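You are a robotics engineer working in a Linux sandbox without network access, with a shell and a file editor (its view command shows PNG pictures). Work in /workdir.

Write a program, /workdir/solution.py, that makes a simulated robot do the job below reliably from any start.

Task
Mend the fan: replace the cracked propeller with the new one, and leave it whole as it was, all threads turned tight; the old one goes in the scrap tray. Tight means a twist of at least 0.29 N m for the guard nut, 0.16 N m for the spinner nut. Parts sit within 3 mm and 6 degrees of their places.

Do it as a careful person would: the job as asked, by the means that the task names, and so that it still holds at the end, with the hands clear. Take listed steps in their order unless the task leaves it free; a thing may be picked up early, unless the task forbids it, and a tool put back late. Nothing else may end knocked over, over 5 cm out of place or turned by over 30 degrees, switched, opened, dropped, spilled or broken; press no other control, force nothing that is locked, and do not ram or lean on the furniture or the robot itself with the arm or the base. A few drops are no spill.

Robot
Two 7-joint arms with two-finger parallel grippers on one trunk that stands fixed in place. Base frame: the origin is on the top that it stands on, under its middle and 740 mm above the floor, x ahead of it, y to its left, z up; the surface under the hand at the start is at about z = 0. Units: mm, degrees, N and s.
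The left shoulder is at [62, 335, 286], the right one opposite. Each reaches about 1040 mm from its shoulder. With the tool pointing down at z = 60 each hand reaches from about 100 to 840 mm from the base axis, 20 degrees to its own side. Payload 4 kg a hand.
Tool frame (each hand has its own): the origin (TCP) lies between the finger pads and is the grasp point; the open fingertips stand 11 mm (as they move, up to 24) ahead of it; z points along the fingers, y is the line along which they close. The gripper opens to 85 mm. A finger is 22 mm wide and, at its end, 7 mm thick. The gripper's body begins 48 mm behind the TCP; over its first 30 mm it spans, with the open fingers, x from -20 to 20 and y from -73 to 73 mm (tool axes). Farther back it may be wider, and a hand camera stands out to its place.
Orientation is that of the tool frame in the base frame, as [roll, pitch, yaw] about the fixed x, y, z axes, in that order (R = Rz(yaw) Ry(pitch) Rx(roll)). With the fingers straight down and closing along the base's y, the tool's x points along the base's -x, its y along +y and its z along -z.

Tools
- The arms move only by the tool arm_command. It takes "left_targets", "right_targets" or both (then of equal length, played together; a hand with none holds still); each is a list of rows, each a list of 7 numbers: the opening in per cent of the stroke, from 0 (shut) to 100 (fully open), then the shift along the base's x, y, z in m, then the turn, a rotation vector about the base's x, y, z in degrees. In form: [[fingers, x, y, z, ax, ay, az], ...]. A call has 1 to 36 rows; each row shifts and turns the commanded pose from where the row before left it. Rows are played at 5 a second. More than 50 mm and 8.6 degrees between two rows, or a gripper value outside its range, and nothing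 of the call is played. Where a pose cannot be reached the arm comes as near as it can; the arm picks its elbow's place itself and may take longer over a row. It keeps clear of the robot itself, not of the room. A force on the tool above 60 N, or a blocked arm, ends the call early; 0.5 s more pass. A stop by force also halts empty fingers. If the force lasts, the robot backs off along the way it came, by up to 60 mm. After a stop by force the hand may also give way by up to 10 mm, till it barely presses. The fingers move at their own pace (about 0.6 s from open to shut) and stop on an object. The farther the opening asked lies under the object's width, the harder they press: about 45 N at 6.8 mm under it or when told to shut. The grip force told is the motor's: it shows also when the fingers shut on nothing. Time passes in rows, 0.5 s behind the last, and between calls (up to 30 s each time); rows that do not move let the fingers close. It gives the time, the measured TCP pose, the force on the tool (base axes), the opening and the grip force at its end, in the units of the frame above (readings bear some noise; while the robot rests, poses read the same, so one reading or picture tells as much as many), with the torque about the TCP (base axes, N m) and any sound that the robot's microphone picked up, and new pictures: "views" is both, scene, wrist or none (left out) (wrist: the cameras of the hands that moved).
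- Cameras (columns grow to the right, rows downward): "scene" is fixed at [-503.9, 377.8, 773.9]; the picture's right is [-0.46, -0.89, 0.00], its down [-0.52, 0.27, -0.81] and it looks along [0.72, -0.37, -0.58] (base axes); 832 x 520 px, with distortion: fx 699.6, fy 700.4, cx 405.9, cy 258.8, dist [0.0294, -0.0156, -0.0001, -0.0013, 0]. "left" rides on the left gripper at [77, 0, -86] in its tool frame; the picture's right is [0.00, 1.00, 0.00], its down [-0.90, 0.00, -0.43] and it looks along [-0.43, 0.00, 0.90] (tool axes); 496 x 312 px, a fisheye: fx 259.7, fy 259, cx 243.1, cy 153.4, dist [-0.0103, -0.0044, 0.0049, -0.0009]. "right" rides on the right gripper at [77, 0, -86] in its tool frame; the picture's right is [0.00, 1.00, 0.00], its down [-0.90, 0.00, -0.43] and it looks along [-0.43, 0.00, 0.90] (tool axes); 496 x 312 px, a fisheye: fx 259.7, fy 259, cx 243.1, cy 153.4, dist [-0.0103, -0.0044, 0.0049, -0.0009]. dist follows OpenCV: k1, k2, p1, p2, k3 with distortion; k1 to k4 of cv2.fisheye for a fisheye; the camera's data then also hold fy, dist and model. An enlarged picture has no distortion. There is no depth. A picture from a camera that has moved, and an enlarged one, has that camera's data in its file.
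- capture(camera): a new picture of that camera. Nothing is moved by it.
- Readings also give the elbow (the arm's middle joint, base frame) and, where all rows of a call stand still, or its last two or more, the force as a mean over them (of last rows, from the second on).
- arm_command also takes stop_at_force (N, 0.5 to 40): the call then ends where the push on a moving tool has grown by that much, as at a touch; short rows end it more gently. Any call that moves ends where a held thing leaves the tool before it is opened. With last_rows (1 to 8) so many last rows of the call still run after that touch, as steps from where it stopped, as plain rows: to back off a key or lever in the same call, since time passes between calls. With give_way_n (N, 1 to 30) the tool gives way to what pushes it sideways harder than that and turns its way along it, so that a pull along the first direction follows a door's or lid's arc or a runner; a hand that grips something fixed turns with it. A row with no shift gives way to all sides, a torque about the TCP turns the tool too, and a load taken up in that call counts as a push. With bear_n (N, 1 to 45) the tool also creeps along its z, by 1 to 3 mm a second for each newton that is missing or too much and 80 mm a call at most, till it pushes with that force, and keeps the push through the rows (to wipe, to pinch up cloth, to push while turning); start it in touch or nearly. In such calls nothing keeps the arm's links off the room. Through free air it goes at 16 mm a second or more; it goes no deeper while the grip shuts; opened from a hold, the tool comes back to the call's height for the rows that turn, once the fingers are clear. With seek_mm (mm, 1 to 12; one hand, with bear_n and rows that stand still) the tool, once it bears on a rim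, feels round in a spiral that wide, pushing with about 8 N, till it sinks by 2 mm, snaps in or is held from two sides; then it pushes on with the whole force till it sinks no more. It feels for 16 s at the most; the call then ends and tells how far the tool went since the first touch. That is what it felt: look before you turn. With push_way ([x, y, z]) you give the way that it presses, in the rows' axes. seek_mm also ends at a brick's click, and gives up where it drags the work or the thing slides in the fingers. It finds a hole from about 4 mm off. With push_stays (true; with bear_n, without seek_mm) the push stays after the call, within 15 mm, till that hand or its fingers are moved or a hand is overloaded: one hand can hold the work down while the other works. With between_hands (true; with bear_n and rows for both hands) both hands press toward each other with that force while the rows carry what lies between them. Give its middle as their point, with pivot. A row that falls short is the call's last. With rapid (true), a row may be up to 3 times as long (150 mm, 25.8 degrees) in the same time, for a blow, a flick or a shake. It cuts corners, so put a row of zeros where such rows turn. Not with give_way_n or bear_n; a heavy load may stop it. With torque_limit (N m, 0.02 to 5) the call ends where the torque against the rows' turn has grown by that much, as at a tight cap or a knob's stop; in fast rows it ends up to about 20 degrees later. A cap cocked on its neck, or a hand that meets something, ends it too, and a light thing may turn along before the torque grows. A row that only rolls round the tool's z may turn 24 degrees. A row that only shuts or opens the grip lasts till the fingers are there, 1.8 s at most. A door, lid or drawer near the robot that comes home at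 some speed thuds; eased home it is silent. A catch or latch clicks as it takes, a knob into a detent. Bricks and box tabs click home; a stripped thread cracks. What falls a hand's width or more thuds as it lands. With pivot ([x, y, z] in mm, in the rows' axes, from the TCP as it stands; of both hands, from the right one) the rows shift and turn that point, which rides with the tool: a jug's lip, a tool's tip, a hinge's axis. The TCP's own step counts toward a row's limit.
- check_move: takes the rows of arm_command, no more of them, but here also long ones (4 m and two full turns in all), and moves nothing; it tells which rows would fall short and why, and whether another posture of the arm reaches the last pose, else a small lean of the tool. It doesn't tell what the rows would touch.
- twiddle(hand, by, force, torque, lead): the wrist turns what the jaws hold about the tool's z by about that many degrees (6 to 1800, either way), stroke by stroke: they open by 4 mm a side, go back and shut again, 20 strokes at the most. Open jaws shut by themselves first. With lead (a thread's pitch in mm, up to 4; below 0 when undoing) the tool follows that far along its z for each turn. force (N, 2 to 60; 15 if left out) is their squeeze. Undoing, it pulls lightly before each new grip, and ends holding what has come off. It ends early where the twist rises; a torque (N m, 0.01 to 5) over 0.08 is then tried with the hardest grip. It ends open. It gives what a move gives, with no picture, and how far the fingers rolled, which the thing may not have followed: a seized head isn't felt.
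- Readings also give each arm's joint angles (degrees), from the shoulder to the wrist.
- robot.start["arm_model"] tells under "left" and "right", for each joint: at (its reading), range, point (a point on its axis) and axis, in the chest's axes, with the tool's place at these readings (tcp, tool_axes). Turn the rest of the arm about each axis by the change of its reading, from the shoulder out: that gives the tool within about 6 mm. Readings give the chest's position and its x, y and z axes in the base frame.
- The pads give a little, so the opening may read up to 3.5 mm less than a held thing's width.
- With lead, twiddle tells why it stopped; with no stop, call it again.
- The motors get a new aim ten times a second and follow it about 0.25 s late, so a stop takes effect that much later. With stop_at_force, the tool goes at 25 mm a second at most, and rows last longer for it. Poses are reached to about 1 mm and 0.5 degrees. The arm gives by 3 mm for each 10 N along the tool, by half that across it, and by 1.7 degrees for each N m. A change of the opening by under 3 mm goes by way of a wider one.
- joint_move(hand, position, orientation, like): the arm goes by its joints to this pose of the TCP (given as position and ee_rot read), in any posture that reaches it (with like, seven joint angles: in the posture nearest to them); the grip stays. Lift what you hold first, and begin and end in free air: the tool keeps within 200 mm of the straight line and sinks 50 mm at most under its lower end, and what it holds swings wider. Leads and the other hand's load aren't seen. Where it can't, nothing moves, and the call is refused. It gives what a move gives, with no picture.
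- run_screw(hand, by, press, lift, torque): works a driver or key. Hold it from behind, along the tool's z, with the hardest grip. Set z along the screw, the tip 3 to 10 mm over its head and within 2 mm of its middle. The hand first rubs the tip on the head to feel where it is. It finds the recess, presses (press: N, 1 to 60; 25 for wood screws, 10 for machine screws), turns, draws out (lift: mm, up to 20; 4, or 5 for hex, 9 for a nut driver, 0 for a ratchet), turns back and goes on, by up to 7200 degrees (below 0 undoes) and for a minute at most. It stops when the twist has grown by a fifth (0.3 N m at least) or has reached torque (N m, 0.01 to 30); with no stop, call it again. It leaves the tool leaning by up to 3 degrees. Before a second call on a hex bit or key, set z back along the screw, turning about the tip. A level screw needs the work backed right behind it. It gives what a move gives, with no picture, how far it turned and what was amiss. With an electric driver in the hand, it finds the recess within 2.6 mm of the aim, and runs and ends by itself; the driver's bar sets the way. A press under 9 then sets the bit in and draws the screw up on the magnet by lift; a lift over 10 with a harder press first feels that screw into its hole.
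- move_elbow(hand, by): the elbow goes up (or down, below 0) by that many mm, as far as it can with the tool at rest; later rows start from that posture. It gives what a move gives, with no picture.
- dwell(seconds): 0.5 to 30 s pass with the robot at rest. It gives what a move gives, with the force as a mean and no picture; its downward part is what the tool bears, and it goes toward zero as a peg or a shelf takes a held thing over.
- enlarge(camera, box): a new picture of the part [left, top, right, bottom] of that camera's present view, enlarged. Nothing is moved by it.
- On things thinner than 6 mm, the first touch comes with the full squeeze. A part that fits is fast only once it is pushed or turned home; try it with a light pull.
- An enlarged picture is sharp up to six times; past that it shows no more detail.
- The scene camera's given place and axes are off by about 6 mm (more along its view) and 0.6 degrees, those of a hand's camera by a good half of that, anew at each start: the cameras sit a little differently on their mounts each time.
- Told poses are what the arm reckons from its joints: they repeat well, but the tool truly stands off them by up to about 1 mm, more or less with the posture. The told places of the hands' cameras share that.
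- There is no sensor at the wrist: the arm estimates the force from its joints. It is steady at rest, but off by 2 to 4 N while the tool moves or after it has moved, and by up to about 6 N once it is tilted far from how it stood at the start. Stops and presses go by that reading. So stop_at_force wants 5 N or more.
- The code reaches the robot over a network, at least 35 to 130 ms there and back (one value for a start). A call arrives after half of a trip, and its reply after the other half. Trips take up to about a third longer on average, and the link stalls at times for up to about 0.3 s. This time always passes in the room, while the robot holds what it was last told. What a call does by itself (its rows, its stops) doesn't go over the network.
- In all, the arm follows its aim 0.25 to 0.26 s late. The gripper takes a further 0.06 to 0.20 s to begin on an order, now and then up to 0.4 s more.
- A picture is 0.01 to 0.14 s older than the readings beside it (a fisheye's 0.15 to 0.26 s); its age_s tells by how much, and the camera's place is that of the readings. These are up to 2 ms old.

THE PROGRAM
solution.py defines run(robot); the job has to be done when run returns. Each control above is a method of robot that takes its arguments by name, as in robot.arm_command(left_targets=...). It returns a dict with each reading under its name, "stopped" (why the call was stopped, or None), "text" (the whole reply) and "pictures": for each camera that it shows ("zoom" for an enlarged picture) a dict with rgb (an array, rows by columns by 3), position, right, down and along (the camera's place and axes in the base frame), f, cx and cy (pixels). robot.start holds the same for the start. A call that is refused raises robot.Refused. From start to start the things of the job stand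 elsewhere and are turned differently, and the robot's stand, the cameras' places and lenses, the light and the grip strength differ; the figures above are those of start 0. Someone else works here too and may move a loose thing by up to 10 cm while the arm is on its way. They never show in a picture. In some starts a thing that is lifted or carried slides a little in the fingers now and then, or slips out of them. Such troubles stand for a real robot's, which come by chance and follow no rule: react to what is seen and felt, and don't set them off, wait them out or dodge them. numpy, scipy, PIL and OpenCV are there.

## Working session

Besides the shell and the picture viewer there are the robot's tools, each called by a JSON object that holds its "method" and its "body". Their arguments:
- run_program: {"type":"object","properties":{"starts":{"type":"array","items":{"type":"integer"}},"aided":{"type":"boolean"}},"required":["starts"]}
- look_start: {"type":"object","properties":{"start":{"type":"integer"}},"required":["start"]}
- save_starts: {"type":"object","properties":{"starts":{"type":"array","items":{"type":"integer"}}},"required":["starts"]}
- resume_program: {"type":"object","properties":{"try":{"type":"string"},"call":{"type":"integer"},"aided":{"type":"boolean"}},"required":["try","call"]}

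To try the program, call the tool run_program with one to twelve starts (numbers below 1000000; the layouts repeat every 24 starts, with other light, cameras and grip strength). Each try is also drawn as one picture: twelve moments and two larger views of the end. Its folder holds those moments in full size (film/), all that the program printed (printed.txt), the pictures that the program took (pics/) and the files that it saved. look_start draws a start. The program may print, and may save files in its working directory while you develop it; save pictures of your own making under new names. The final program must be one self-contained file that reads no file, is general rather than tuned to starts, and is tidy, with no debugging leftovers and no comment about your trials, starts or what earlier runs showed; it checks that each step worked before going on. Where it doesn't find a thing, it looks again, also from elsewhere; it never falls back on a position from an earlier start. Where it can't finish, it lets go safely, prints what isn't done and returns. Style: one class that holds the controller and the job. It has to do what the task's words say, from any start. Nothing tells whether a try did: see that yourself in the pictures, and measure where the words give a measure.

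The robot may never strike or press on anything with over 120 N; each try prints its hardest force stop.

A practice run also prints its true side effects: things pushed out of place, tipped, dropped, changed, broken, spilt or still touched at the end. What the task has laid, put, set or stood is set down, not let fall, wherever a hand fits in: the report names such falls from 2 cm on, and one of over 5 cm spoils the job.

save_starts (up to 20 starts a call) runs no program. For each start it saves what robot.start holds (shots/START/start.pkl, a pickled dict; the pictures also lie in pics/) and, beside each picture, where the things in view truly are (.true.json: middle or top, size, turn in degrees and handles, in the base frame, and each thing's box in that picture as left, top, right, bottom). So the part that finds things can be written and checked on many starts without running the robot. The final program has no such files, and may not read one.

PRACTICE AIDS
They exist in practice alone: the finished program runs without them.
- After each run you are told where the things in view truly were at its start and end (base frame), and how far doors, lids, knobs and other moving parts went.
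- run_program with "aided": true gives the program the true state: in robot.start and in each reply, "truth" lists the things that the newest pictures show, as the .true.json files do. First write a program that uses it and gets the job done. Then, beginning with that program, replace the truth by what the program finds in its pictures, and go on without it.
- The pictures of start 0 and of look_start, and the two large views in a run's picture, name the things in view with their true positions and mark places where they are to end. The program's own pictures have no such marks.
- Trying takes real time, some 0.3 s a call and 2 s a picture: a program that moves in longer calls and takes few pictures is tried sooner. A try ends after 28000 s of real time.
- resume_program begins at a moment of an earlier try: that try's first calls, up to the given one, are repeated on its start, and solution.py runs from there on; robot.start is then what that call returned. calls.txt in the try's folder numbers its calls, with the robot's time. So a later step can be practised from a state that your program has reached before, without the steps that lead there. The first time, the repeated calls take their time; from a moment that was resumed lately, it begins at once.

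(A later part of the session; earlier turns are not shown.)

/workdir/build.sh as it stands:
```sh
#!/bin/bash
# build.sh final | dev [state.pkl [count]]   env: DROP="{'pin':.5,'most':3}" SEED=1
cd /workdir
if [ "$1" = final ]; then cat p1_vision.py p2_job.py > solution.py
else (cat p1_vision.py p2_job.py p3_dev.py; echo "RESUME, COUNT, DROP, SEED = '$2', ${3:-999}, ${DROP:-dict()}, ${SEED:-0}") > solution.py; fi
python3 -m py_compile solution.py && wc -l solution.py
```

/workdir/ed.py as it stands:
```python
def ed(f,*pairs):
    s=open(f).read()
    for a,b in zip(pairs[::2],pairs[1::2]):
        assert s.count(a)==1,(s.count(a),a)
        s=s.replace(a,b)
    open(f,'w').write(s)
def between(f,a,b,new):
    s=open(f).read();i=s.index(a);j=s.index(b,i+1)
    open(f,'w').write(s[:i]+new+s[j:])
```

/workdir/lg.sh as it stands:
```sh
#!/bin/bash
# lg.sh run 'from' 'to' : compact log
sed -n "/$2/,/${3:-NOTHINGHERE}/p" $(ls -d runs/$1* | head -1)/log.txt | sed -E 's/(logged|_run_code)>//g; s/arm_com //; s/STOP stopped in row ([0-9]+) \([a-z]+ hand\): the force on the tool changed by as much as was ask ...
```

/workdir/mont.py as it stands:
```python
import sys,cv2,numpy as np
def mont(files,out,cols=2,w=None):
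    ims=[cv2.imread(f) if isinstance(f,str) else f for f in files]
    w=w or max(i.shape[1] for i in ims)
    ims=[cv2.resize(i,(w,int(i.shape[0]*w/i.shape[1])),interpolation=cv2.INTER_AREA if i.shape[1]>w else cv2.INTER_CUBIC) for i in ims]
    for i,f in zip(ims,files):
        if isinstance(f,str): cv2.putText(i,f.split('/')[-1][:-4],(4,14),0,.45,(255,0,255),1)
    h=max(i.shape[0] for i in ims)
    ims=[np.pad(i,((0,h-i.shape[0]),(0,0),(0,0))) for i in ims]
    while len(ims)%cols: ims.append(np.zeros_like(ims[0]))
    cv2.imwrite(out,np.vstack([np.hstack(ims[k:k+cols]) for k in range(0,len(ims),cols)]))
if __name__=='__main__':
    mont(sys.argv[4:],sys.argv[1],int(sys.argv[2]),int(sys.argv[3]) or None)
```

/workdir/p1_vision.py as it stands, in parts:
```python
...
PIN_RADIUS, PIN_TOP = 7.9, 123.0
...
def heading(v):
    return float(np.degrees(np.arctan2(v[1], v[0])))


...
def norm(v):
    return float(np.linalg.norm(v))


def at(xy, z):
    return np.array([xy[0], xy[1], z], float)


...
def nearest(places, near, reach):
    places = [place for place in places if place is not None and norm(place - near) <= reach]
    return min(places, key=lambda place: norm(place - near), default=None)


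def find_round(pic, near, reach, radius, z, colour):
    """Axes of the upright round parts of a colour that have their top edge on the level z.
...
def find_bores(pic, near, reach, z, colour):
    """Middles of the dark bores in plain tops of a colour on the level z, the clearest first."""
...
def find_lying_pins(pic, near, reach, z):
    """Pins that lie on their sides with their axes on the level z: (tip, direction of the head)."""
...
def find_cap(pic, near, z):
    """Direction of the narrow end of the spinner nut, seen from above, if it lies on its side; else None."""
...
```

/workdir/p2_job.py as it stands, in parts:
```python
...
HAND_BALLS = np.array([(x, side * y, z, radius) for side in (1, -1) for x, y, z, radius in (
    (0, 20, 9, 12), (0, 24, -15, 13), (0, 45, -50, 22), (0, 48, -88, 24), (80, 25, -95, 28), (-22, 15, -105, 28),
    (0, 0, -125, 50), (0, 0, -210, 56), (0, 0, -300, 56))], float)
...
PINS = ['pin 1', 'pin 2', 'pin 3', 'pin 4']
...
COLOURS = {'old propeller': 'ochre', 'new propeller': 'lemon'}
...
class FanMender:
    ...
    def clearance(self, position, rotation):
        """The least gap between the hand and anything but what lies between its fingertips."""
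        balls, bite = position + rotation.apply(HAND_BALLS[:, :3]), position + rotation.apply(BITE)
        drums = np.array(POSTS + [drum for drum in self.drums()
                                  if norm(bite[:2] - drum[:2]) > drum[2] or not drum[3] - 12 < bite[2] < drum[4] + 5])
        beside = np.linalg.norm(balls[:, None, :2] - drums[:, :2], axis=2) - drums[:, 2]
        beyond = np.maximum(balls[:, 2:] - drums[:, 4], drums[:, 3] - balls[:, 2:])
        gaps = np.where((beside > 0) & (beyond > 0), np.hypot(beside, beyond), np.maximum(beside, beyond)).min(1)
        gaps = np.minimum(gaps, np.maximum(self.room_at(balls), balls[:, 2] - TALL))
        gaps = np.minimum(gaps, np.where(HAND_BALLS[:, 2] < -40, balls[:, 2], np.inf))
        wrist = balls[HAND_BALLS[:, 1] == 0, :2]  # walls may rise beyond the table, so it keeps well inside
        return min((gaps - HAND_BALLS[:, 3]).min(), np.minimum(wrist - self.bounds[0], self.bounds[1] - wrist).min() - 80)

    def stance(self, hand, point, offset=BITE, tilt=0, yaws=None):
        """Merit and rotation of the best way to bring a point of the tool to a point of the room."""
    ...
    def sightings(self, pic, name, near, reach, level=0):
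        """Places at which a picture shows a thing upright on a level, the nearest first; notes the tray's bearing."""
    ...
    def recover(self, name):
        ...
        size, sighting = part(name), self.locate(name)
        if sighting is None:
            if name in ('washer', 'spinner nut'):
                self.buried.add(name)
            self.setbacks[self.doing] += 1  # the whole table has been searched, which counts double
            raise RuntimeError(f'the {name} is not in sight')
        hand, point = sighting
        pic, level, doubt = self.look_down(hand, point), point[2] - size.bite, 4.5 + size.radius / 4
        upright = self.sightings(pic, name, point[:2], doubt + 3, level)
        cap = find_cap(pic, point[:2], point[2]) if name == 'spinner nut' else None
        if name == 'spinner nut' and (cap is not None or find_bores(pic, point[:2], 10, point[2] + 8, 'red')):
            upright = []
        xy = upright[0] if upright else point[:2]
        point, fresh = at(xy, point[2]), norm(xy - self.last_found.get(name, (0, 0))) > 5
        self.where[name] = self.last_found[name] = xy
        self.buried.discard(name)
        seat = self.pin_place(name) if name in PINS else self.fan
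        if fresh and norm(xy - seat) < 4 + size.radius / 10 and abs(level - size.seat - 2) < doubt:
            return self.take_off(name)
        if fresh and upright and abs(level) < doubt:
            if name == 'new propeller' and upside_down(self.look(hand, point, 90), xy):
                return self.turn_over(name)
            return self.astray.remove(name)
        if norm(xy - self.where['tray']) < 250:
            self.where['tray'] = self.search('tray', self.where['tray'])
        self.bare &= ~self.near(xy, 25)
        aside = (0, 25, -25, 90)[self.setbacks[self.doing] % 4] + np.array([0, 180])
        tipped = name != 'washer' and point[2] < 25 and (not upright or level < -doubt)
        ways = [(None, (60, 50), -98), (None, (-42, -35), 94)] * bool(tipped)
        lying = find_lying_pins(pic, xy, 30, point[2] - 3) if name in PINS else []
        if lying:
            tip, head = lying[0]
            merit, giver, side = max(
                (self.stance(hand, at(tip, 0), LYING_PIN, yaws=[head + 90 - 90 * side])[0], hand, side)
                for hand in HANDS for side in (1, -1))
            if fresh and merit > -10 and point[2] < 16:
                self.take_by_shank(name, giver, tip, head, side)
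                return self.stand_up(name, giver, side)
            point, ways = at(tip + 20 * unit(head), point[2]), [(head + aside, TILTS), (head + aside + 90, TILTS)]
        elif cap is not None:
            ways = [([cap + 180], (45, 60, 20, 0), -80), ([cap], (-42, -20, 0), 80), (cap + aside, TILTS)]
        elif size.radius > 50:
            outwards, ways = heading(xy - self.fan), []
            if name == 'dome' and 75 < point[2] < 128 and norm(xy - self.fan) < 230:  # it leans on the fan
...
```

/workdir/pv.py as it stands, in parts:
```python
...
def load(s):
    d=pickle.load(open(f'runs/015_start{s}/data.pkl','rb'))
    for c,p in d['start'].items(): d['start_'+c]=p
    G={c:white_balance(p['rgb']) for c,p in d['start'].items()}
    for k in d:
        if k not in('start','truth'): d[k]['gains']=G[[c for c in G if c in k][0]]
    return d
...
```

```bash
cd /workdir && W=190 ./lg.sh 033_start15 '^=====' | grep -E 'fetch|advance|====|!!!|located|put |hand_over' | cut -c1-150 | head -60
```

```text
===== recover the pin 4 wall 24471 t 116.5 call 63
   located pin 4 ('right',array([ 310.51,-165.47,   9.22]))
75 t=142.8 r recover>fetch>fly  p [295.7,-81.6,338.0] r [-179.7,-44.8,-79.4] F [1.2,1.5,0.6] w 35.6 q [-78,-48,-100,78,-4,102,-102]  
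77 t=151.5 r advance>move {'saf': 6} p [295.3,-81.7,146.3] r [-179.7,-44.8,-79.3] F [1.2,0.5,-0.5] w 35.6 q [-80,-60,-115,92,-14,80,-113]  
78 t=154.1 r advance>move {'saf': 6} p [295.4,-81.4,102.0] r [-179.7,-44.8,-79.4] F [1.3,1.3,-0.1] w 35.6 q [-81,-64,-116,94,-17,76,-113]  
81 t=157.5 r advance>move {'saf': 6} p [297.0,-89.8,91.7] r [-179.8,-44.8,-78.9] F [1.4,1.7,0.9] w 35.6 q [-81,-65,-117,96,-18,74,-112] TOUCH4 
82 t=158.6 r advance>move {'saf': 6} p [297.0,-89.9,91.5] r [-179.9,-44.8,-78.8] F [0.9,1.2,1.3] w 35.6 q [-81,-65,-117,96,-18,74,-112] TOUCH2 
83 t=159.8 r recover>fetch>move  p [294.1,-81.7,100.2] r [-179.7,-44.8,-78.8] F [0.9,0.0,-0.9] w 35.6 q [-81,-65,-116,94,-18,76,-112]  
84 t=165.1 r recover>fetch>move  p [294.6,-81.2,323.6] r [-179.7,-44.8,-78.8] F [0.7,0.4,0.2] w 35.6 q [-78,-46,-107,80,-1,100,-108]  
!!!!! the hand met something on its way to the pin 4
===== recover the pin 4 wall 24526 t 165.1 call 84
   located pin 4 ('right',array([ 310.47,-165.63,   9.05]))
96 t=190.6 r recover>fetch>fly  p [306.1,-95.9,339.2] r [179.8,34.9,93.0] F [1.3,1.0,0.6] w 35.2 q [35,29,-42,80,30,112,18]  
98 t=199.3 r advance>move {'saf': 6} p [306.2,-96.4,142.3] r [179.9,34.9,92.9] F [2.2,0.9,1.3] w 35.2 q [37,43,-37,98,36,85,4]  
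99 t=201.3 r advance>move {'saf': 6} p [306.5,-96.2,112.3] r [179.9,34.9,92.9] F [0.8,1.8,0.8] w 35.2 q [38,46,-36,99,37,82,2]  
100 t=205.5 r advance>move {'saf': 6} p [310.2,-141.8,48.1] r [180.0,34.8,92.9] F [1.2,1.2,0.9] w 35.2 q [34,51,-33,108,44,71,-3] TOUCH18 
101 t=206.6 r advance>move {'saf': 6} p [310.9,-142.7,46.1] r [-179.9,34.8,92.9] F [2.2,0.7,0.5] w 35.2 q [34,51,-33,108,44,70,-3] TOUCH3 
102 t=207.8 r advance>move {'saf': 6} p [310.9,-143.3,44.9] r [-179.8,34.7,92.9] F [1.9,1.9,-0.3] w 35.2 q [34,51,-33,108,44,70,-3] TOUCH3 
103 t=208.8 r advance>move {'saf': 6} p [311.3,-144.0,44.5] r [-179.6,34.8,92.9] F [2.9,1.4,-0.9] w 35.2 q [34,51,-33,108,44,70,-3] TOUCH2 
104 t=209.8 r recover>fetch>move  p [310.7,-143.9,45.3] r [-179.7,34.8,92.8] F [4.6,1.4,-1.1] w 35.2 q [34,51,-33,108,44,70,-3]  
107 t=214.9 r recover>fetch>move  p [305.0,-96.1,112.2] r [179.8,34.5,93.0] F [-0.1,0.6,0.5] w 34.8 q [38,46,-36,99,37,81,2]  
108 t=220.1 r recover>fetch>move  p [304.9,-96.3,323.3] r [179.8,34.5,93.1] F [2.5,0.0,0.8] w 34.8 q [35,30,-41,82,29,109,16]  
!!!!! the fingers did not shut on the pin 4
===== recover the pin 4 wall 24605 t 220.1 call 108
   located pin 4 ('right',array([ 310.07,-165.34,  10.41]))
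119 t=244.2 r recover>fetch>fly  p [283.3,-85.2,338.5] r [179.5,-45.1,-71.7] F [0.6,-0.2,-0.8] w 34.8 q [-72,-44,-103,82,1,98,-103]  
121 t=253.0 r advance>move {'saf': 6} p [283.2,-85.2,143.4] r [179.5,-45.1,-71.7] F [0.9,0.3,-0.5] w 34.8 q [-80,-53,-125,97,-4,74,-119]  
122 t=255.1 r advance>move {'saf': 6} p [283.0,-85.5,116.4] r [179.4,-45.0,-71.6] F [0.6,0.3,0.6] w 34.8 q [-80,-56,-126,98,-6,71,-119] TOUCH7 
123 t=256.1 r advance>move {'saf': 6} p [283.1,-85.2,116.2] r [179.2,-44.9,-71.5] F [1.8,1.4,1.3] w 34.8 q [-80,-56,-126,98,-7,71,-118] TOUCH2 
124 t=261.1 r recover>fetch>move  p [285.6,-83.0,324.4] r [179.5,-45.0,-71.6] F [1.1,0.6,0.2] w 34.8 q [-77,-38,-118,84,7,96,-114]  
!!!!! the hand met something high over the pin 4
===== recover the pin 4 wall 24652 t 261.1 call 124
   located pin 4 ('right',array([ 310.36,-165.51,   9.62]))
137 t=291.1 r recover>fetch>fly  p [311.2,-165.5,341.8] r [-180.0,-0.1,32.8] F [0.6,-0.5,2.5] w 35.2 q [15,-1,-17,101,0,80,0]  
139 t=299.9 r advance>move {'saf': 6} p [310.5,-165.6,144.1] r [-180.0,0.0,32.8] F [0.3,-0.6,1.4] w 35.2 q [18,14,-17,126,7,40,-8]  
140 t=303.2 r advance>move {'saf': 6} p [310.8,-165.9,79.4] r [-180.0,0.0,32.7] F [1.4,-0.8,1.0] w 35.2 q [23,24,-13,131,12,26,-13]  
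142 t=307.0 r advance>move {'saf': 6} p [310.6,-165.7,37.8] r [180.0,0.0,33.2] F [1.2,-0.1,0.9] w 35.2 q [26,31,-9,133,16,17,-16] TOUCH11 
143 t=308.2 r advance>move {'saf': 6} p [311.1,-165.1,31.1] r [180.0,0.0,33.2] F [0.5,-1.6,0.4] w 35.2 q [27,32,-8,133,16,15,-16] TOUCH3 
144 t=309.6 r advance>move {'saf': 6} p [311.1,-165.2,23.3] r [180.0,0.0,33.2] F [0.0,-0.6,1.5] w 35.6 q [28,33,-7,134,16,14,-16] TOUCH4 
145 t=310.6 r advance>move {'saf': 6} p [310.9,-165.3,23.3] r [-179.9,0.0,33.2] F [0.4,-1.2,1.5] w 35.6 q [28,33,-7,134,16,14,-16] TOUCH2 
146 t=311.6 r recover>fetch>move  p [311.0,-165.3,24.3] r [180.0,0.0,33.2] F [0.5,-0.8,1.1] w 35.6 q [28,33,-7,134,16,14,-16]  
148 t=314.9 r recover>fetch>move  p [311.5,-165.5,81.0] r [180.0,0.0,33.2] F [0.0,-0.7,-0.3] w 17.6 q [22,24,-13,131,12,26,-12]  
149 t=320.7 r recover>fetch>move  p [311.1,-165.5,323.8] r [180.0,0.0,33.3] F [1.2,-0.2,0.8] w 17.6 q [15,0,-17,104,0,76,1]  
154 t=329.6 r advance>move {'saf': 12} p [160.7,134.5,24.9] r [179.8,0.1,78.0] F [0.3,-0.3,1.3] w 17.6 q [62,47,-24,100,28,40,-24] TOUCH10 
155 t=330.7 r advance>move {'saf': 12} p [160.6,134.6,24.8] r [179.8,0.1,78.0] F [0.2,-1.4,1.3] w 17.6 q [62,47,-24,100,28,40,-24] TOUCH3 
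   put pin 4 [160.66 134.49] bias None astray {'pin 4'}
===== recover the pin 4 wall 24718 t 333.4 call 157
   located pin 4 ('right',array([162.16,133.38, 15.46]))
===== clear the hands wall 24727 t 342.8 call 164
===== clear the hands wall 24727 t 342.8 call 164
```

```bash
cd /workdir && R=runs/033_start15; ls $R/look*.png | tail -3; python3 mont.py m.png 3 330 $(ls $R/look*.png | tail -3); cat > t21.py <<'E'
import pickle,glob,sys,re
exec(open('p1_vision.py').read()+open('p2_job.py').read())
f=sorted(glob.glob('runs/033_start15/look*.pkl'))[-1]
pic=pickle.load(open(f,'rb')); pic['rgb']=cv2.imread(f[:-3]+'png')[...,::-1]
p=np.array([162.16,133.38])
print(find_round(pic,p,10,PIN_RADIUS,21.5,'orange'),find_lying_pins(pic,p,30,12.4))
E
python3 t21.py
```

```text
runs/033_start15/look032.png
runs/033_start15/look033.png
runs/033_start15/look034.png
[array([162.19336665, 133.9914942 ])] [(array([164.31315414, 114.20478523]), 99.19259143948358)]
```

View /workdir/m.png

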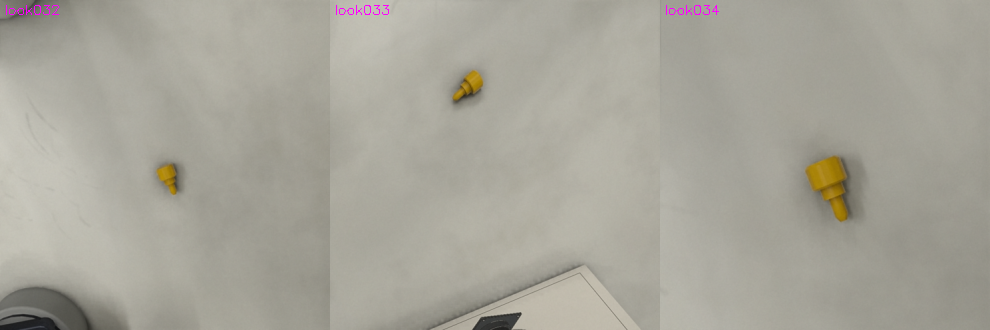

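```bash
cd /workdir && python3 - <<'E'
from ed import *
f='p2_job.py'
ed(f,'''        upright = self.sightings(pic, name, point[:2], doubt + 3, level)
        cap = find_cap(pic, point[:2], point[2]) if name == 'spinner nut' else None
        if name == 'spinner nut' and (cap is not None or find_bores(pic, point[:2], 10, point[2] + 8, 'red')):
            upright = []
''','''        lying = find_lying_pins(pic, point[:2], 30, point[2] - 3) if name in PINS else []
        cap = find_cap(pic, point[:2], point[2]) if name == 'spinner nut' else None
        hollow = name == 'spinner nut' and find_bores(pic, point[:2], 10, point[2] + 8, 'red')
        fallen = hollow or cap is not None or (lying and point[2] < 17)
        upright = [] if fallen else self.sightings(pic, name, point[:2], doubt + 3, level)
''','''        lying = find_lying_pins(pic, xy, 30, point[2] - 3) if name in PINS else []
        if lying:
''','''        if lying:
''',"if fresh and merit > -10 and point[2] < 16:","if fresh and fallen and merit > -10:")
E
awk 'length>120{print FILENAME":"FNR": "$0}' p1_vision.py p2_job.py; ./build.sh final; python3 -m pyflakes solution.py 2>&1 | head; python3 - <<'E'
import re,ast
s=open('/workdir/solution.py').read()
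t=ast.parse(s)
names=[n.name for n in ast.walk(t) if isinstance(n,ast.FunctionDef)]+[x.id for n in t.body if isinstance(n,ast.Assign) for g in n.targets for x in ast.walk(g) if isinstance(x,ast.Name)]
print([n for n in names if len(re.findall(r'\b'+n+r'\b',s))<2])
attrs=set(re.findall(r'self\.(\w+)',s)); print([a for a in attrs if len(re.findall(r'\b'+a+r'\b',s))<3 and a not in names])
E
```

```text
p2_job.py:360:         return min((gaps - HAND_BALLS[:, 3]).min(), np.minimum(wrist - self.bounds[0], self.bounds[1] - wrist).min() - 80)
p2_job.py:461:                 merit, rotation = self.stance(hand, at(xy + offset, 200), yaws=heading(outwards) + np.arange(-90, 91, 45))
p2_job.py:844:         blades = name in PINS and any(norm(point[:2] - self.where[other]) < 78 for other in COLOURS if other in self.where)
1478 solution.py
python3.13: No module named pyflakes
['__init__']
[]
```

```bash
cd /workdir && python3 - <<'E'
from ed import *
f='p2_job.py'
ed(f,'''        wrist = balls[HAND_BALLS[:, 1] == 0, :2]  # walls may rise beyond the table, so it keeps well inside
        return min((gaps - HAND_BALLS[:, 3]).min(), np.minimum(wrist - self.bounds[0], self.bounds[1] - wrist).min() - 80)
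''','''        wrist = balls[HAND_BALLS[:, 1] == 0, :2]  # walls may rise beyond the table, so it keeps well inside
        inside = np.minimum(wrist - self.bounds[0], self.bounds[1] - wrist).min()
        return min((gaps - HAND_BALLS[:, 3]).min(), inside - 80)
''','''                merit, rotation = self.stance(hand, at(xy + offset, 200), yaws=heading(outwards) + np.arange(-90, 91, 45))
''','''                yaws = heading(outwards) + np.arange(-90, 91, 45)
                merit, rotation = self.stance(hand, at(xy + offset, 200), yaws=yaws)
''','''        blades = name in PINS and any(norm(point[:2] - self.where[other]) < 78 for other in COLOURS if other in self.where)
''','''        blades = name in PINS and nearest(map(self.where.get, COLOURS), point[:2], 78) is not None
''')
E
./build.sh dev
```

```text
1597 solution.py
```

{"method": "run_program", "body": {"starts": [85,87,88,90,91,93,94,98,101,104,105,109], "aided": true}}

```text
start 85: the program ran to its end; ended at 923 s after 345 calls; force stops 0; side effects: none; picture: runs/034_start85/film.png
truly, at the start (base frame, mm): lower wire guard middle [160.0, -150.0, 90.0], turned -90.0 degrees; new propeller middle [-12.0, -175.0, 13.0], turned -122.0 degrees; domed wire guard middle [160.0, -150.0, 137.0], turned -90.0 degrees; guard nut middle [160.0, -150.0, 79.0], turned -90.0 degrees; spinner nut middle [160.0, -150.0, 135.0], turned -90.0 degrees; rim pin middle [232.0, -222.0, 111.0], turned -90.0 degrees; rim pin middle [232.0, -78.0, 111.0], turned -90.0 degrees; rim pin middle [88.0, -78.0, 111.0], turned -90.0 degrees; rim pin middle [88.0, -222.0, 111.0], turned -90.0 degrees; cracked propeller middle [157.0, -155.0, 107.0], turned -90.0 degrees; scrap top [238.0, -338.0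, 4.0], turned -82.0 degrees; leaflet middle [455.0, 185.0, 133.0], turned -101.0 degrees; scrap tray middle [238.0, -338.0, 15.0], turned -82.0 degrees
truly, at the end (base frame, mm): lower wire guard middle [160.0, -150.0, 90.0], turned -90.0 degrees; new propeller middle [163.0, -155.0, 107.0], turned -28.0 degrees; domed wire guard middle [160.0, -150.0, 137.0], turned -90.0 degrees; guard nut middle [160.0, -150.0, 79.0], turned -99.0 degrees; spinner nut middle [160.0, -150.0, 135.0], turned -109.0 degrees; rim pin middle [232.0, -222.0, 111.0], turned -90.0 degrees; rim pin middle [232.0, -78.0, 111.0], turned -91.0 degrees; rim pin middle [88.0, -78.0, 111.0], turned 0.0 degrees; rim pin middle [88.0, -222.0, 111.0], turned -90.0 degrees; cracked propeller middle [231.0, -336.0, 17.0], turned -154.0 degrees; scrap top [238.0, -338.0, 4.0], turned -82.0 degrees; leaflet middle [455.0, 185.0, 133.0], turned -101.0 degrees; scrap tray middle [238.0, -338.0, 15.0], turned -82.0 degrees
The fan is mended.
calls 345 pics 39 t 923.2 dev drops 0

start 87: the program ran to its end; ended at 935 s after 353 calls; force stops 0; side effects: none; picture: runs/034_start87/film.png
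truly, at the start (base frame, mm): lower wire guard middle [160.0, -150.0, 90.0], turned -90.0 degrees; new propeller middle [78.0, -533.0, 13.0], turned -177.0 degrees; domed wire guard middle [160.0, -150.0, 137.0], turned -90.0 degrees; guard nut middle [160.0, -150.0, 79.0], turned -90.0 degrees; spinner nut middle [160.0, -150.0, 135.0], turned -90.0 degrees; rim pin middle [232.0, -222.0, 111.0], turned -90.0 degrees; rim pin middle [232.0, -78.0, 111.0], turned -90.0 degrees; rim pin middle [88.0, -78.0, 111.0], turned -90.0 degrees; rim pin middle [88.0, -222.0, 111.0], turned -90.0 degrees; cracked propeller middle [157.0, -155.0, 107.0], turned -90.0 degrees; scrap top [284.0, -436.0, 4.0], turned -89.0 degrees; leaflet middle [435.0, -54.0, 133.0], turned -96.0 degrees; scrap tray middle [284.0, -436.0, 15.0], turned -89.0 degrees
truly, at the end (base frame, mm): lower wire guard middle [160.0, -150.0, 90.0], turned -90.0 degrees; new propeller middle [162.0, -155.0, 107.0], turned -35.0 degrees; domed wire guard middle [160.0, -150.0, 137.0], turned -90.0 degrees; guard nut middle [160.0, -150.0, 79.0], turned -100.0 degrees; spinner nut middle [160.0, -150.0, 135.0], turned -96.0 degrees; rim pin middle [232.0, -222.0, 111.0], turned -90.0 degrees; rim pin middle [232.0, -78.0, 111.0], turned -90.0 degrees; rim pin middle [88.0, -78.0, 111.0], turned -91.0 degrees; rim pin middle [88.0, -222.0, 111.0], turned -90.0 degrees; cracked propeller middle [279.0, -435.0, 17.0], turned -177.0 degrees; scrap top [284.0, -436.0, 4.0], turned -89.0 degrees; scrap tray middle [284.0, -436.0, 15.0], turned -89.0 degrees
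The fan is mended.
calls 353 pics 39 t 935.2 dev drops 0

start 88: the program ran to its end; ended at 1024 s after 382 calls; force stops 0; side effects: none; picture: runs/034_start88/film.png
truly, at the start (base frame, mm): lower wire guard middle [160.0, 150.0, 90.0], turned -90.0 degrees; new propeller middle [-9.0, -162.0, 13.0], turned -137.0 degrees; domed wire guard middle [160.0, 150.0, 137.0], turned -90.0 degrees; guard nut middle [160.0, 150.0, 79.0], turned -90.0 degrees; spinner nut middle [160.0, 150.0, 135.0], turned -90.0 degrees; rim pin middle [232.0, 78.0, 111.0], turned -90.0 degrees; rim pin middle [232.0, 222.0, 111.0], turned -90.0 degrees; rim pin middle [88.0, 222.0, 111.0], turned -90.0 degrees; rim pin middle [88.0, 78.0, 111.0], turned -90.0 degrees; cracked propeller middle [157.0, 145.0, 107.0], turned -90.0 degrees; scrap top [217.0, -98.0, 4.0], turned -95.0 degrees; leaflet middle [454.0, 375.0, 133.0], turned -103.0 degrees; scrap tray middle [217.0, -98.0, 15.0], turned -95.0 degrees
truly, at the end (base frame, mm): lower wire guard middle [160.0, 150.0, 90.0], turned -90.0 degrees; new propeller middle [158.0, 145.0, 107.0], turned -84.0 degrees; domed wire guard middle [162.0, 147.0, 137.0], turned -75.0 degrees; guard nut middle [160.0, 150.0, 79.0], turned -115.0 degrees; spinner nut middle [160.0, 150.0, 135.0], turned 105.0 degrees; rim pin middle [232.0, 78.0, 107.0], turned -89.0 degrees; rim pin middle [232.0, 222.0, 107.0], turned -90.0 degrees; rim pin middle [88.0, 222.0, 108.0], turned -90.0 degrees; rim pin middle [88.0, 78.0, 108.0], turned -91.0 degrees; cracked propeller middle [215.0, -104.0, 17.0], turned -93.0 degrees; scrap top [217.0, -98.0, 4.0], turned -95.0 degrees; leaflet middle [454.0, 375.0, 133.0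], turned -103.0 degrees
put the dome on: the dome slipped from the fingers
The fan is mended.
calls 382 pics 44 t 1023.7 dev drops 0

start 90: the program ran to its end; ended at 1064 s after 397 calls; force stops 0; side effects: none; picture: runs/034_start90/film.png
truly, at the start (base frame, mm): lower wire guard middle [160.0, 50.0, 90.0], turned -90.0 degrees; new propeller middle [29.0, -155.0, 13.0], turned 105.0 degrees; domed wire guard middle [160.0, 50.0, 137.0], turned -90.0 degrees; guard nut middle [160.0, 50.0, 79.0], turned -90.0 degrees; spinner nut middle [160.0, 50.0, 135.0], turned -90.0 degrees; rim pin middle [232.0, -22.0, 111.0], turned -90.0 degrees; rim pin middle [232.0, 122.0, 111.0], turned -90.0 degrees; rim pin middle [88.0, 122.0, 111.0], turned -90.0 degrees; rim pin middle [88.0, -22.0, 111.0], turned -90.0 degrees; cracked propeller middle [157.0, 45.0, 107.0], turned -90.0 degrees; scrap top [232.0, -233.0, 4.0], turned -89.0 degrees; leaflet middle [402.0, 302.0, 133.0], turned -87.0 degrees; scrap tray middle [232.0, -233.0, 15.0], turned -89.0 degrees; torch middle [530.0, -450.0, 22.0], turned -65.0 degrees
truly, at the end (base frame, mm): lower wire guard middle [160.0, 50.0, 90.0], turned -90.0 degrees; new propeller middle [155.0, 53.0, 107.0], turned 176.0 degrees; domed wire guard middle [160.0, 50.0, 137.0], turned -90.0 degrees; guard nut middle [160.0, 50.0, 79.0], turned -100.0 degrees; spinner nut middle [160.0, 50.0, 135.0], turned 89.0 degrees; rim pin middle [232.0, -22.0, 111.0], turned -90.0 degrees; rim pin middle [232.0, 122.0, 111.0], turned -90.0 degrees; rim pin middle [88.0, 122.0, 111.0], turned -90.0 degrees; rim pin middle [88.0, -22.0, 111.0], turned -90.0 degrees; cracked propeller middle [228.0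, -235.0, 17.0], turned -135.0 degrees; scrap top [232.0, -233.0, 4.0], turned -89.0 degrees; leaflet middle [402.0, 302.0, 133.0], turned -87.0 degrees; scrap tray middle [232.0, -233.0, 15.0], turned -89.0 degrees
put the dome on: the dome does not go into its place
The fan is mended.
calls 397 pics 42 t 1063.9 dev drops 0

start 91: the program ran to its end; ended at 985 s after 370 calls; force stops 0; side effects: none; picture: runs/034_start91/film.png
truly, at the start (base frame, mm): lower wire guard middle [160.0, -150.0, 90.0], turned -90.0 degrees; new propeller middle [138.0, -557.0, 13.0], turned -80.0 degrees; domed wire guard middle [160.0, -150.0, 137.0], turned -90.0 degrees; guard nut middle [160.0, -150.0, 79.0], turned -90.0 degrees; spinner nut middle [160.0, -150.0, 135.0], turned -90.0 degrees; rim pin middle [232.0, -222.0, 111.0], turned -90.0 degrees; rim pin middle [232.0, -78.0, 111.0], turned -90.0 degrees; rim pin middle [88.0, -78.0, 111.0], turned -90.0 degrees; rim pin middle [88.0, -222.0, 111.0], turned -90.0 degrees; cracked propeller middle [157.0, -155.0, 107.0], turned -90.0 degrees; scrap top [242.0, -321.0, 4.0], turned -70.0 degrees; leaflet middle [398.0, 195.0, 133.0], turned -90.0 degrees; scrap tray middle [242.0, -321.0, 15.0], turned -70.0 degrees; torch middle [530.0, -650.0, 22.0], turned -65.0 degrees
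truly, at the end (base frame, mm): lower wire guard middle [160.0, -150.0, 90.0], turned -90.0 degrees; new propeller middle [166.0, -148.0, 107.0], turned 47.0 degrees; domed wire guard middle [160.0, -150.0, 137.0], turned -90.0 degrees; guard nut middle [160.0, -150.0, 79.0], turned -97.0 degrees; spinner nut middle [160.0, -150.0, 135.0], turned -110.0 degrees; rim pin middle [232.0, -222.0, 111.0], turned -90.0 degrees; rim pin middle [232.0, -78.0, 111.0], turned -90.0 degrees; rim pin middle [88.0, -78.0, 111.0], turned -90.0 degrees; rim pin middle [88.0, -222.0, 111.0], turned -90.0 degrees; cracked propeller middle [236.0, -324.0, 17.0], turned -139.0 degrees; scrap top [242.0, -321.0, 4.0], turned -70.0 degrees; leaflet middle [398.0, 195.0, 133.0], turned -90.0 degrees
put the washer on: the washer slipped from the fingers
The fan is mended.
calls 370 pics 43 t 984.5 dev drops 0

start 93: the program ran to its end; ended at 953 s after 350 calls; force stops 0; side effects: none; picture: runs/034_start93/film.png
truly, at the start (base frame, mm): lower wire guard middle [190.0, -100.0, 90.0], turned 90.0 degrees; new propeller middle [367.0, -159.0, 13.0], turned -75.0 degrees; domed wire guard middle [190.0, -100.0, 137.0], turned 90.0 degrees; guard nut middle [190.0, -100.0, 79.0], turned 90.0 degrees; spinner nut middle [190.0, -100.0, 135.0], turned 90.0 degrees; rim pin middle [118.0, -28.0, 111.0], turned 90.0 degrees; rim pin middle [118.0, -172.0, 111.0], turned 90.0 degrees; rim pin middle [262.0, -172.0, 111.0], turned 90.0 degrees; rim pin middle [262.0, -28.0, 111.0], turned 90.0 degrees; cracked propeller middle [193.0, -95.0, 107.0], turned 90.0 degrees; scrap top [197.0, 125.0, 4.0], turned 67.0 degrees
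truly, at the end (base frame, mm): lower wire guard middle [190.0, -100.0, 90.0], turned 90.0 degrees; new propeller middle [195.0, -103.0, 107.0], turned 0.0 degrees; domed wire guard middle [190.0, -100.0, 137.0], turned 90.0 degrees; guard nut middle [190.0, -100.0, 79.0], turned 80.0 degrees; spinner nut middle [190.0, -100.0, 135.0], turned 94.0 degrees; rim pin middle [118.0, -28.0, 111.0], turned 90.0 degrees; rim pin middle [118.0, -172.0, 111.0], turned 90.0 degrees; rim pin middle [262.0, -172.0, 111.0], turned 90.0 degrees; rim pin middle [262.0, -28.0, 111.0], turned 90.0 degrees; cracked propeller middle [197.0, 130.0, 17.0], turned 133.0 degrees; scrap top [197.0, 125.0, 4.0], turned 67.0 degrees
The fan is mended.
calls 350 pics 38 t 952.5 dev drops 0

start 94: the program ran to its end; ended at 934 s after 345 calls; force stops 0; side effects: none; picture: runs/034_start94/film.png
truly, at the start (base frame, mm): lower wire guard middle [160.0, 150.0, 90.0], turned -90.0 degrees; new propeller middle [83.0, -177.0, 13.0], turned 106.0 degrees; thrust washer middle [160.0, 150.0, 123.0], turned -90.0 degrees; domed wire guard middle [160.0, 150.0, 137.0], turned -90.0 degrees; guard nut middle [160.0, 150.0, 79.0], turned -90.0 degrees; spinner nut middle [160.0, 150.0, 135.0], turned -90.0 degrees; rim pin middle [232.0, 78.0, 111.0], turned -90.0 degrees; rim pin middle [232.0, 222.0, 111.0], turned -90.0 degrees; rim pin middle [88.0, 222.0, 111.0], turned -90.0 degrees; rim pin middle [88.0, 78.0, 111.0], turned -90.0 degrees; cracked propeller middle [157.0, 145.0, 107.0], turned -90.0 degrees; scrap top [313.0, -155.0, 4.0], turned -105.0 degrees; leaflet middle [393.0, 247.0, 133.0], turned -82.0 degrees; scrap tray middle [313.0, -155.0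, 15.0], turned -105.0 degrees
truly, at the end (base frame, mm): lower wire guard middle [160.0, 150.0, 90.0], turned -90.0 degrees; new propeller middle [164.0, 154.0, 107.0], turned 71.0 degrees; domed wire guard middle [160.0, 150.0, 137.0], turned -90.0 degrees; guard nut middle [160.0, 150.0, 79.0], turned -99.0 degrees; spinner nut middle [160.0, 150.0, 135.0], turned 108.0 degrees; rim pin middle [232.0, 78.0, 111.0], turned -90.0 degrees; rim pin middle [232.0, 222.0, 111.0], turned -90.0 degrees; rim pin middle [88.0, 222.0, 111.0], turned -90.0 degrees; rim pin middle [88.0, 78.0, 111.0], turned -90.0 degrees; cracked propeller middle [309.0, -159.0, 17.0], turned -133.0 degrees; scrap top [313.0, -155.0, 4.0], turned -105.0 degrees; leaflet middle [393.0, 247.0, 133.0], turned -82.0 degrees
The fan is mended.
calls 345 pics 39 t 933.9 dev drops 0

start 98: the program ran to its end; ended at 1510 s after 670 calls; force stops 0; side effects: none; picture: runs/034_start98/film.png
truly, at the start (base frame, mm): lower wire guard middle [160.0, 50.0, 90.0], turned -90.0 degrees; new propeller middle [18.0, -167.0, 13.0], turned -14.0 degrees; domed wire guard middle [160.0, 50.0, 137.0], turned -90.0 degrees; guard nut middle [160.0, 50.0, 79.0], turned -90.0 degrees; spinner nut middle [160.0, 50.0, 135.0], turned -90.0 degrees; rim pin middle [232.0, -22.0, 111.0], turned -90.0 degrees; rim pin middle [232.0, 122.0, 111.0], turned -90.0 degrees; rim pin middle [88.0, 122.0, 111.0], turned -90.0 degrees; rim pin middle [88.0, -22.0, 111.0], turned -90.0 degrees; cracked propeller middle [157.0, 45.0, 107.0], turned -90.0 degrees; scrap top [244.0, -281.0, 4.0], turned -66.0 degrees; leaflet middle [438.0, 297.0, 133.0], turned -82.0 degrees
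truly, at the end (base frame, mm): lower wire guard middle [160.0, 50.0, 90.0], turned -90.0 degrees; new propeller middle [165.0, 53.0, 107.0], turned 56.0 degrees; domed wire guard middle [160.0, 50.0, 137.0], turned -90.0 degrees; guard nut middle [160.0, 50.0, 79.0], turned -101.0 degrees; spinner nut middle [160.0, 50.0, 135.0], turned 101.0 degrees; rim pin middle [232.0, -22.0, 111.0], turned -60.0 degrees; rim pin middle [232.0, 122.0, 111.0], turned -90.0 degrees; rim pin middle [88.0, 122.0, 111.0], turned -90.0 degrees; rim pin middle [88.0, -22.0, 111.0], turned 56.0 degrees; cracked propeller middle [238.0, -284.0, 17.0], turned -140.0 degrees; scrap top [244.0, -281.0, 4.0], turned -66.0 degrees; leaflet middle [448.0, 304.0, 133.0], turned -80.0 degrees; scrap tray middle [244.0, -281.0, 15.0], turned -66.0 degrees
take the old propeller off: the old propeller slipped from the fingers
put the dome on: the dome does not go into its place
put the dome on: the dome does not go into its place
put the pin 3 on: the pin 3 does not stand where it did
recover the pin 3: the pin 3 slipped from the fingers
put the pin 3 on: the pin 3 does not stand where it did
put the pin 4 on: the pin 4 does not stand where it did
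The fan is mended.
calls 670 pics 85 t 1510.1 dev drops 0

start 101: the program ran to its end; ended at 913 s after 338 calls; force stops 0; side effects: none; picture: runs/034_start101/film.png
truly, at the start (base frame, mm): lower wire guard middle [160.0, 50.0, 90.0], turned -90.0 degrees; new propeller middle [45.0, -189.0, 13.0], turned 180.0 degrees; domed wire guard middle [160.0, 50.0, 137.0], turned -90.0 degrees; guard nut middle [160.0, 50.0, 79.0], turned -90.0 degrees; spinner nut middle [160.0, 50.0, 135.0], turned -90.0 degrees; rim pin middle [232.0, -22.0, 111.0], turned -90.0 degrees; rim pin middle [232.0, 122.0, 111.0], turned -90.0 degrees; rim pin middle [88.0, 122.0, 111.0], turned -90.0 degrees; rim pin middle [88.0, -22.0, 111.0], turned -90.0 degrees; cracked propeller middle [157.0, 45.0, 107.0], turned -90.0 degrees; scrap top [350.0, -179.0, 4.0], turned -70.0 degrees; leaflet middle [464.0, 233.0, 133.0], turned -103.0 degrees; scrap tray middle [350.0, -179.0, 15.0], turned -70.0 degrees
truly, at the end (base frame, mm): lower wire guard middle [160.0, 50.0, 90.0], turned -90.0 degrees; new propeller middle [162.0, 45.0, 107.0], turned -40.0 degrees; domed wire guard middle [160.0, 50.0, 137.0], turned -90.0 degrees; guard nut middle [160.0, 50.0, 79.0], turned -100.0 degrees; spinner nut middle [160.0, 50.0, 135.0], turned 103.0 degrees; rim pin middle [232.0, -22.0, 111.0], turned -90.0 degrees; rim pin middle [232.0, 122.0, 111.0], turned -90.0 degrees; rim pin middle [88.0, 122.0, 111.0], turned -90.0 degrees; rim pin middle [88.0, -22.0, 111.0], turned -90.0 degrees; cracked propeller middle [343.0, -182.0, 17.0], turned -137.0 degrees; scrap top [350.0, -179.0, 4.0], turned -70.0 degrees; leaflet middle [464.0, 233.0, 133.0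], turned -103.0 degrees
The fan is mended.
calls 338 pics 38 t 913.3 dev drops 0

start 104: the program ran to its end; ended at 949 s after 390 calls; force stops 0; side effects: none; picture: runs/034_start104/film.png
truly, at the start (base frame, mm): lower wire guard middle [160.0, 50.0, 90.0], turned -90.0 degrees; new propeller middle [67.0, -187.0, 13.0], turned 102.0 degrees; domed wire guard middle [160.0, 50.0, 137.0], turned -90.0 degrees; guard nut middle [160.0, 50.0, 79.0], turned -90.0 degrees; spinner nut middle [160.0, 50.0, 135.0], turned -90.0 degrees; rim pin middle [232.0, -22.0, 111.0], turned -90.0 degrees; rim pin middle [232.0, 122.0, 111.0], turned -90.0 degrees; rim pin middle [88.0, 122.0, 111.0], turned -90.0 degrees; rim pin middle [88.0, -22.0, 111.0], turned -90.0 degrees; cracked propeller middle [157.0, 45.0, 107.0], turned -90.0 degrees; scrap top [294.0, -220.0, 4.0], turned -117.0 degrees; scrap tray middle [294.0, -220.0, 15.0], turned -117.0 degrees; leaflet middle [460.0, 372.0, 133.0], turned -95.0 degrees; torch middle [530.0, -450.0, 22.0], turned -65.0 degrees
truly, at the end (base frame, mm): lower wire guard middle [160.0, 50.0, 90.0], turned -90.0 degrees; new propeller middle [165.0, 47.0, 107.0], turned -6.0 degrees; domed wire guard middle [160.0, 50.0, 137.0], turned -90.0 degrees; guard nut middle [160.0, 50.0, 79.0], turned -101.0 degrees; spinner nut middle [160.0, 50.0, 135.0], turned 104.0 degrees; rim pin middle [232.0, -22.0, 111.0], turned -60.0 degrees; rim pin middle [232.0, 122.0, 111.0], turned -90.0 degrees; rim pin middle [88.0, 122.0, 111.0], turned -90.0 degrees; rim pin middle [88.0, -22.0, 111.0], turned -90.0 degrees; cracked propeller middle [287.0, -222.0, 17.0], turned -139.0 degrees; scrap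 top [294.0, -220.0, 4.0], turned -117.0 degrees; leaflet middle [460.0, 372.0, 133.0], turned -95.0 degrees; scrap tray middle [294.0, -220.0, 15.0], turned -117.0 degrees
put the new propeller on: the new propeller slipped from the fingers
The fan is mended.
calls 390 pics 47 t 949.1 dev drops 0

start 105: the program ran to its end; ended at 929 s after 342 calls; force stops 0; side effects: none; picture: runs/034_start105/film.png
truly, at the start (base frame, mm): lower wire guard middle [160.0, -50.0, 90.0], turned -90.0 degrees; new propeller middle [-17.0, -164.0, 13.0], turned 5.0 degrees; thrust washer middle [160.0, -50.0, 123.0], turned -90.0 degrees; domed wire guard middle [160.0, -50.0, 137.0], turned -90.0 degrees; guard nut middle [160.0, -50.0, 79.0], turned -90.0 degrees; spinner nut middle [160.0, -50.0, 135.0], turned -90.0 degrees; rim pin middle [232.0, -122.0, 111.0], turned -90.0 degrees; rim pin middle [232.0, 22.0, 111.0], turned -90.0 degrees; rim pin middle [88.0, 22.0, 111.0], turned -90.0 degrees; rim pin middle [88.0, -122.0, 111.0], turned -90.0 degrees; cracked propeller middle [157.0, -55.0, 107.0], turned -90.0 degrees; scrap top [308.0, -333.0, 4.0], turned -118.0 degrees; leaflet middle [475.0, 63.0, 133.0], turned -99.0 degrees; torch middle [530.0, -550.0, 22.0], turned -65.0 degrees; scrap tray middle [308.0, -333.0, 15.0], turned -118.0 degrees
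truly, at the end (base frame, mm): lower wire guard middle [160.0, -50.0, 90.0], turned -90.0 degrees; new propeller middle [165.0, -49.0, 107.0], turned 43.0 degrees; thrust washer middle [160.0, -50.0, 123.0], turned -90.0 degrees; domed wire guard middle [160.0, -50.0, 137.0], turned -90.0 degrees; guard nut middle [160.0, -50.0, 79.0], turned -101.0 degrees; spinner nut middle [160.0, -50.0, 135.0], turned -90.0 degrees; rim pin middle [232.0, -122.0, 111.0], turned -90.0 degrees; rim pin middle [232.0, 22.0, 111.0], turned -90.0 degrees; rim pin middle [88.0, 22.0, 111.0], turned -90.0 degrees; rim pin middle [88.0, -122.0, 111.0], turned -90.0 degrees; cracked propeller middle [304.0, -332.0, 17.0], turned -159.0 degrees; scrap top [308.0, -333.0, 4.0], turned -118.0 degrees; scrap tray middle [308.0, -333.0, 15.0], turned -118.0 degrees
The fan is mended.
calls 342 pics 39 t 928.7 dev drops 0

start 109: the program ran to its end; ended at 918 s after 367 calls; force stops 0; side effects: none; picture: runs/034_start109/film.png
truly, at the start (base frame, mm): lower wire guard middle [160.0, -150.0, 90.0], turned -90.0 degrees; new propeller middle [-12.0, -175.0, 13.0], turned -122.0 degrees; domed wire guard middle [160.0, -150.0, 137.0], turned -90.0 degrees; guard nut middle [160.0, -150.0, 79.0], turned -90.0 degrees; spinner nut middle [160.0, -150.0, 135.0], turned -90.0 degrees; rim pin middle [232.0, -222.0, 111.0], turned -90.0 degrees; rim pin middle [232.0, -78.0, 111.0], turned -90.0 degrees; rim pin middle [88.0, -78.0, 111.0], turned -90.0 degrees; rim pin middle [88.0, -222.0, 111.0], turned -90.0 degrees; cracked propeller middle [157.0, -155.0, 107.0], turned -90.0 degrees; scrap top [238.0, -338.0, 4.0], turned -82.0 degrees; leaflet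 middle [455.0, 185.0, 133.0], turned -101.0 degrees
truly, at the end (base frame, mm): lower wire guard middle [160.0, -150.0, 90.0], turned -90.0 degrees; new propeller middle [14.0, -239.0, 13.0], turned -121.0 degrees; thrust washer middle [396.0, -136.0, 3.0], turned -66.0 degrees; domed wire guard middle [206.0, 176.0, 33.0], turned -77.0 degrees; guard nut middle [160.0, -150.0, 79.0], turned -102.0 degrees; spinner nut middle [450.0, -155.0, 9.0], turned -58.0 degrees; rim pin middle [385.0, -192.0, 14.0], turned -103.0 degrees; rim pin middle [343.0, -135.0, 14.0], turned 46.0 degrees; rim pin middle [216.0, 21.0, 14.0], turned 11.0 degrees; rim pin middle [150.0, 30.0, 14.0], turned -88.0 degrees; cracked propeller middle [230.0, -336.0, 17.0], turned -159.0 degrees; scrap top [238.0, -338.0, 4.0], turned -82.0 degrees; leaflet middle [455.0, 185.0, 133.0], turned -101.0 degrees; scrap tray middle [238.0, -338.0, 15.0], turned -82.0 degrees
put the new propeller on: the new propeller does not stand where it did
put the new propeller on: the left arm did not get through
recover the new propeller: the left arm did not get through
recover the new propeller: the right arm did not get through
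recover the new propeller: the right arm did not get through
recover the new propeller: the left arm did not get through
recover the new propeller: the left arm did not get through
recover the new propeller: the right arm did not get through
recover the new propeller: the right arm did not get through
recover the new propeller: the left arm did not get through
recover the new propeller: the left arm did not get through
recover the new propeller: the right arm did not get through
Not done: recover the new propeller and what follows. Not on the fan: new propeller, washer, spinner nut, dome, pin 1, pin 2, pin 3, pin 4.
calls 367 pics 71 t 918.5 dev drops 0
```

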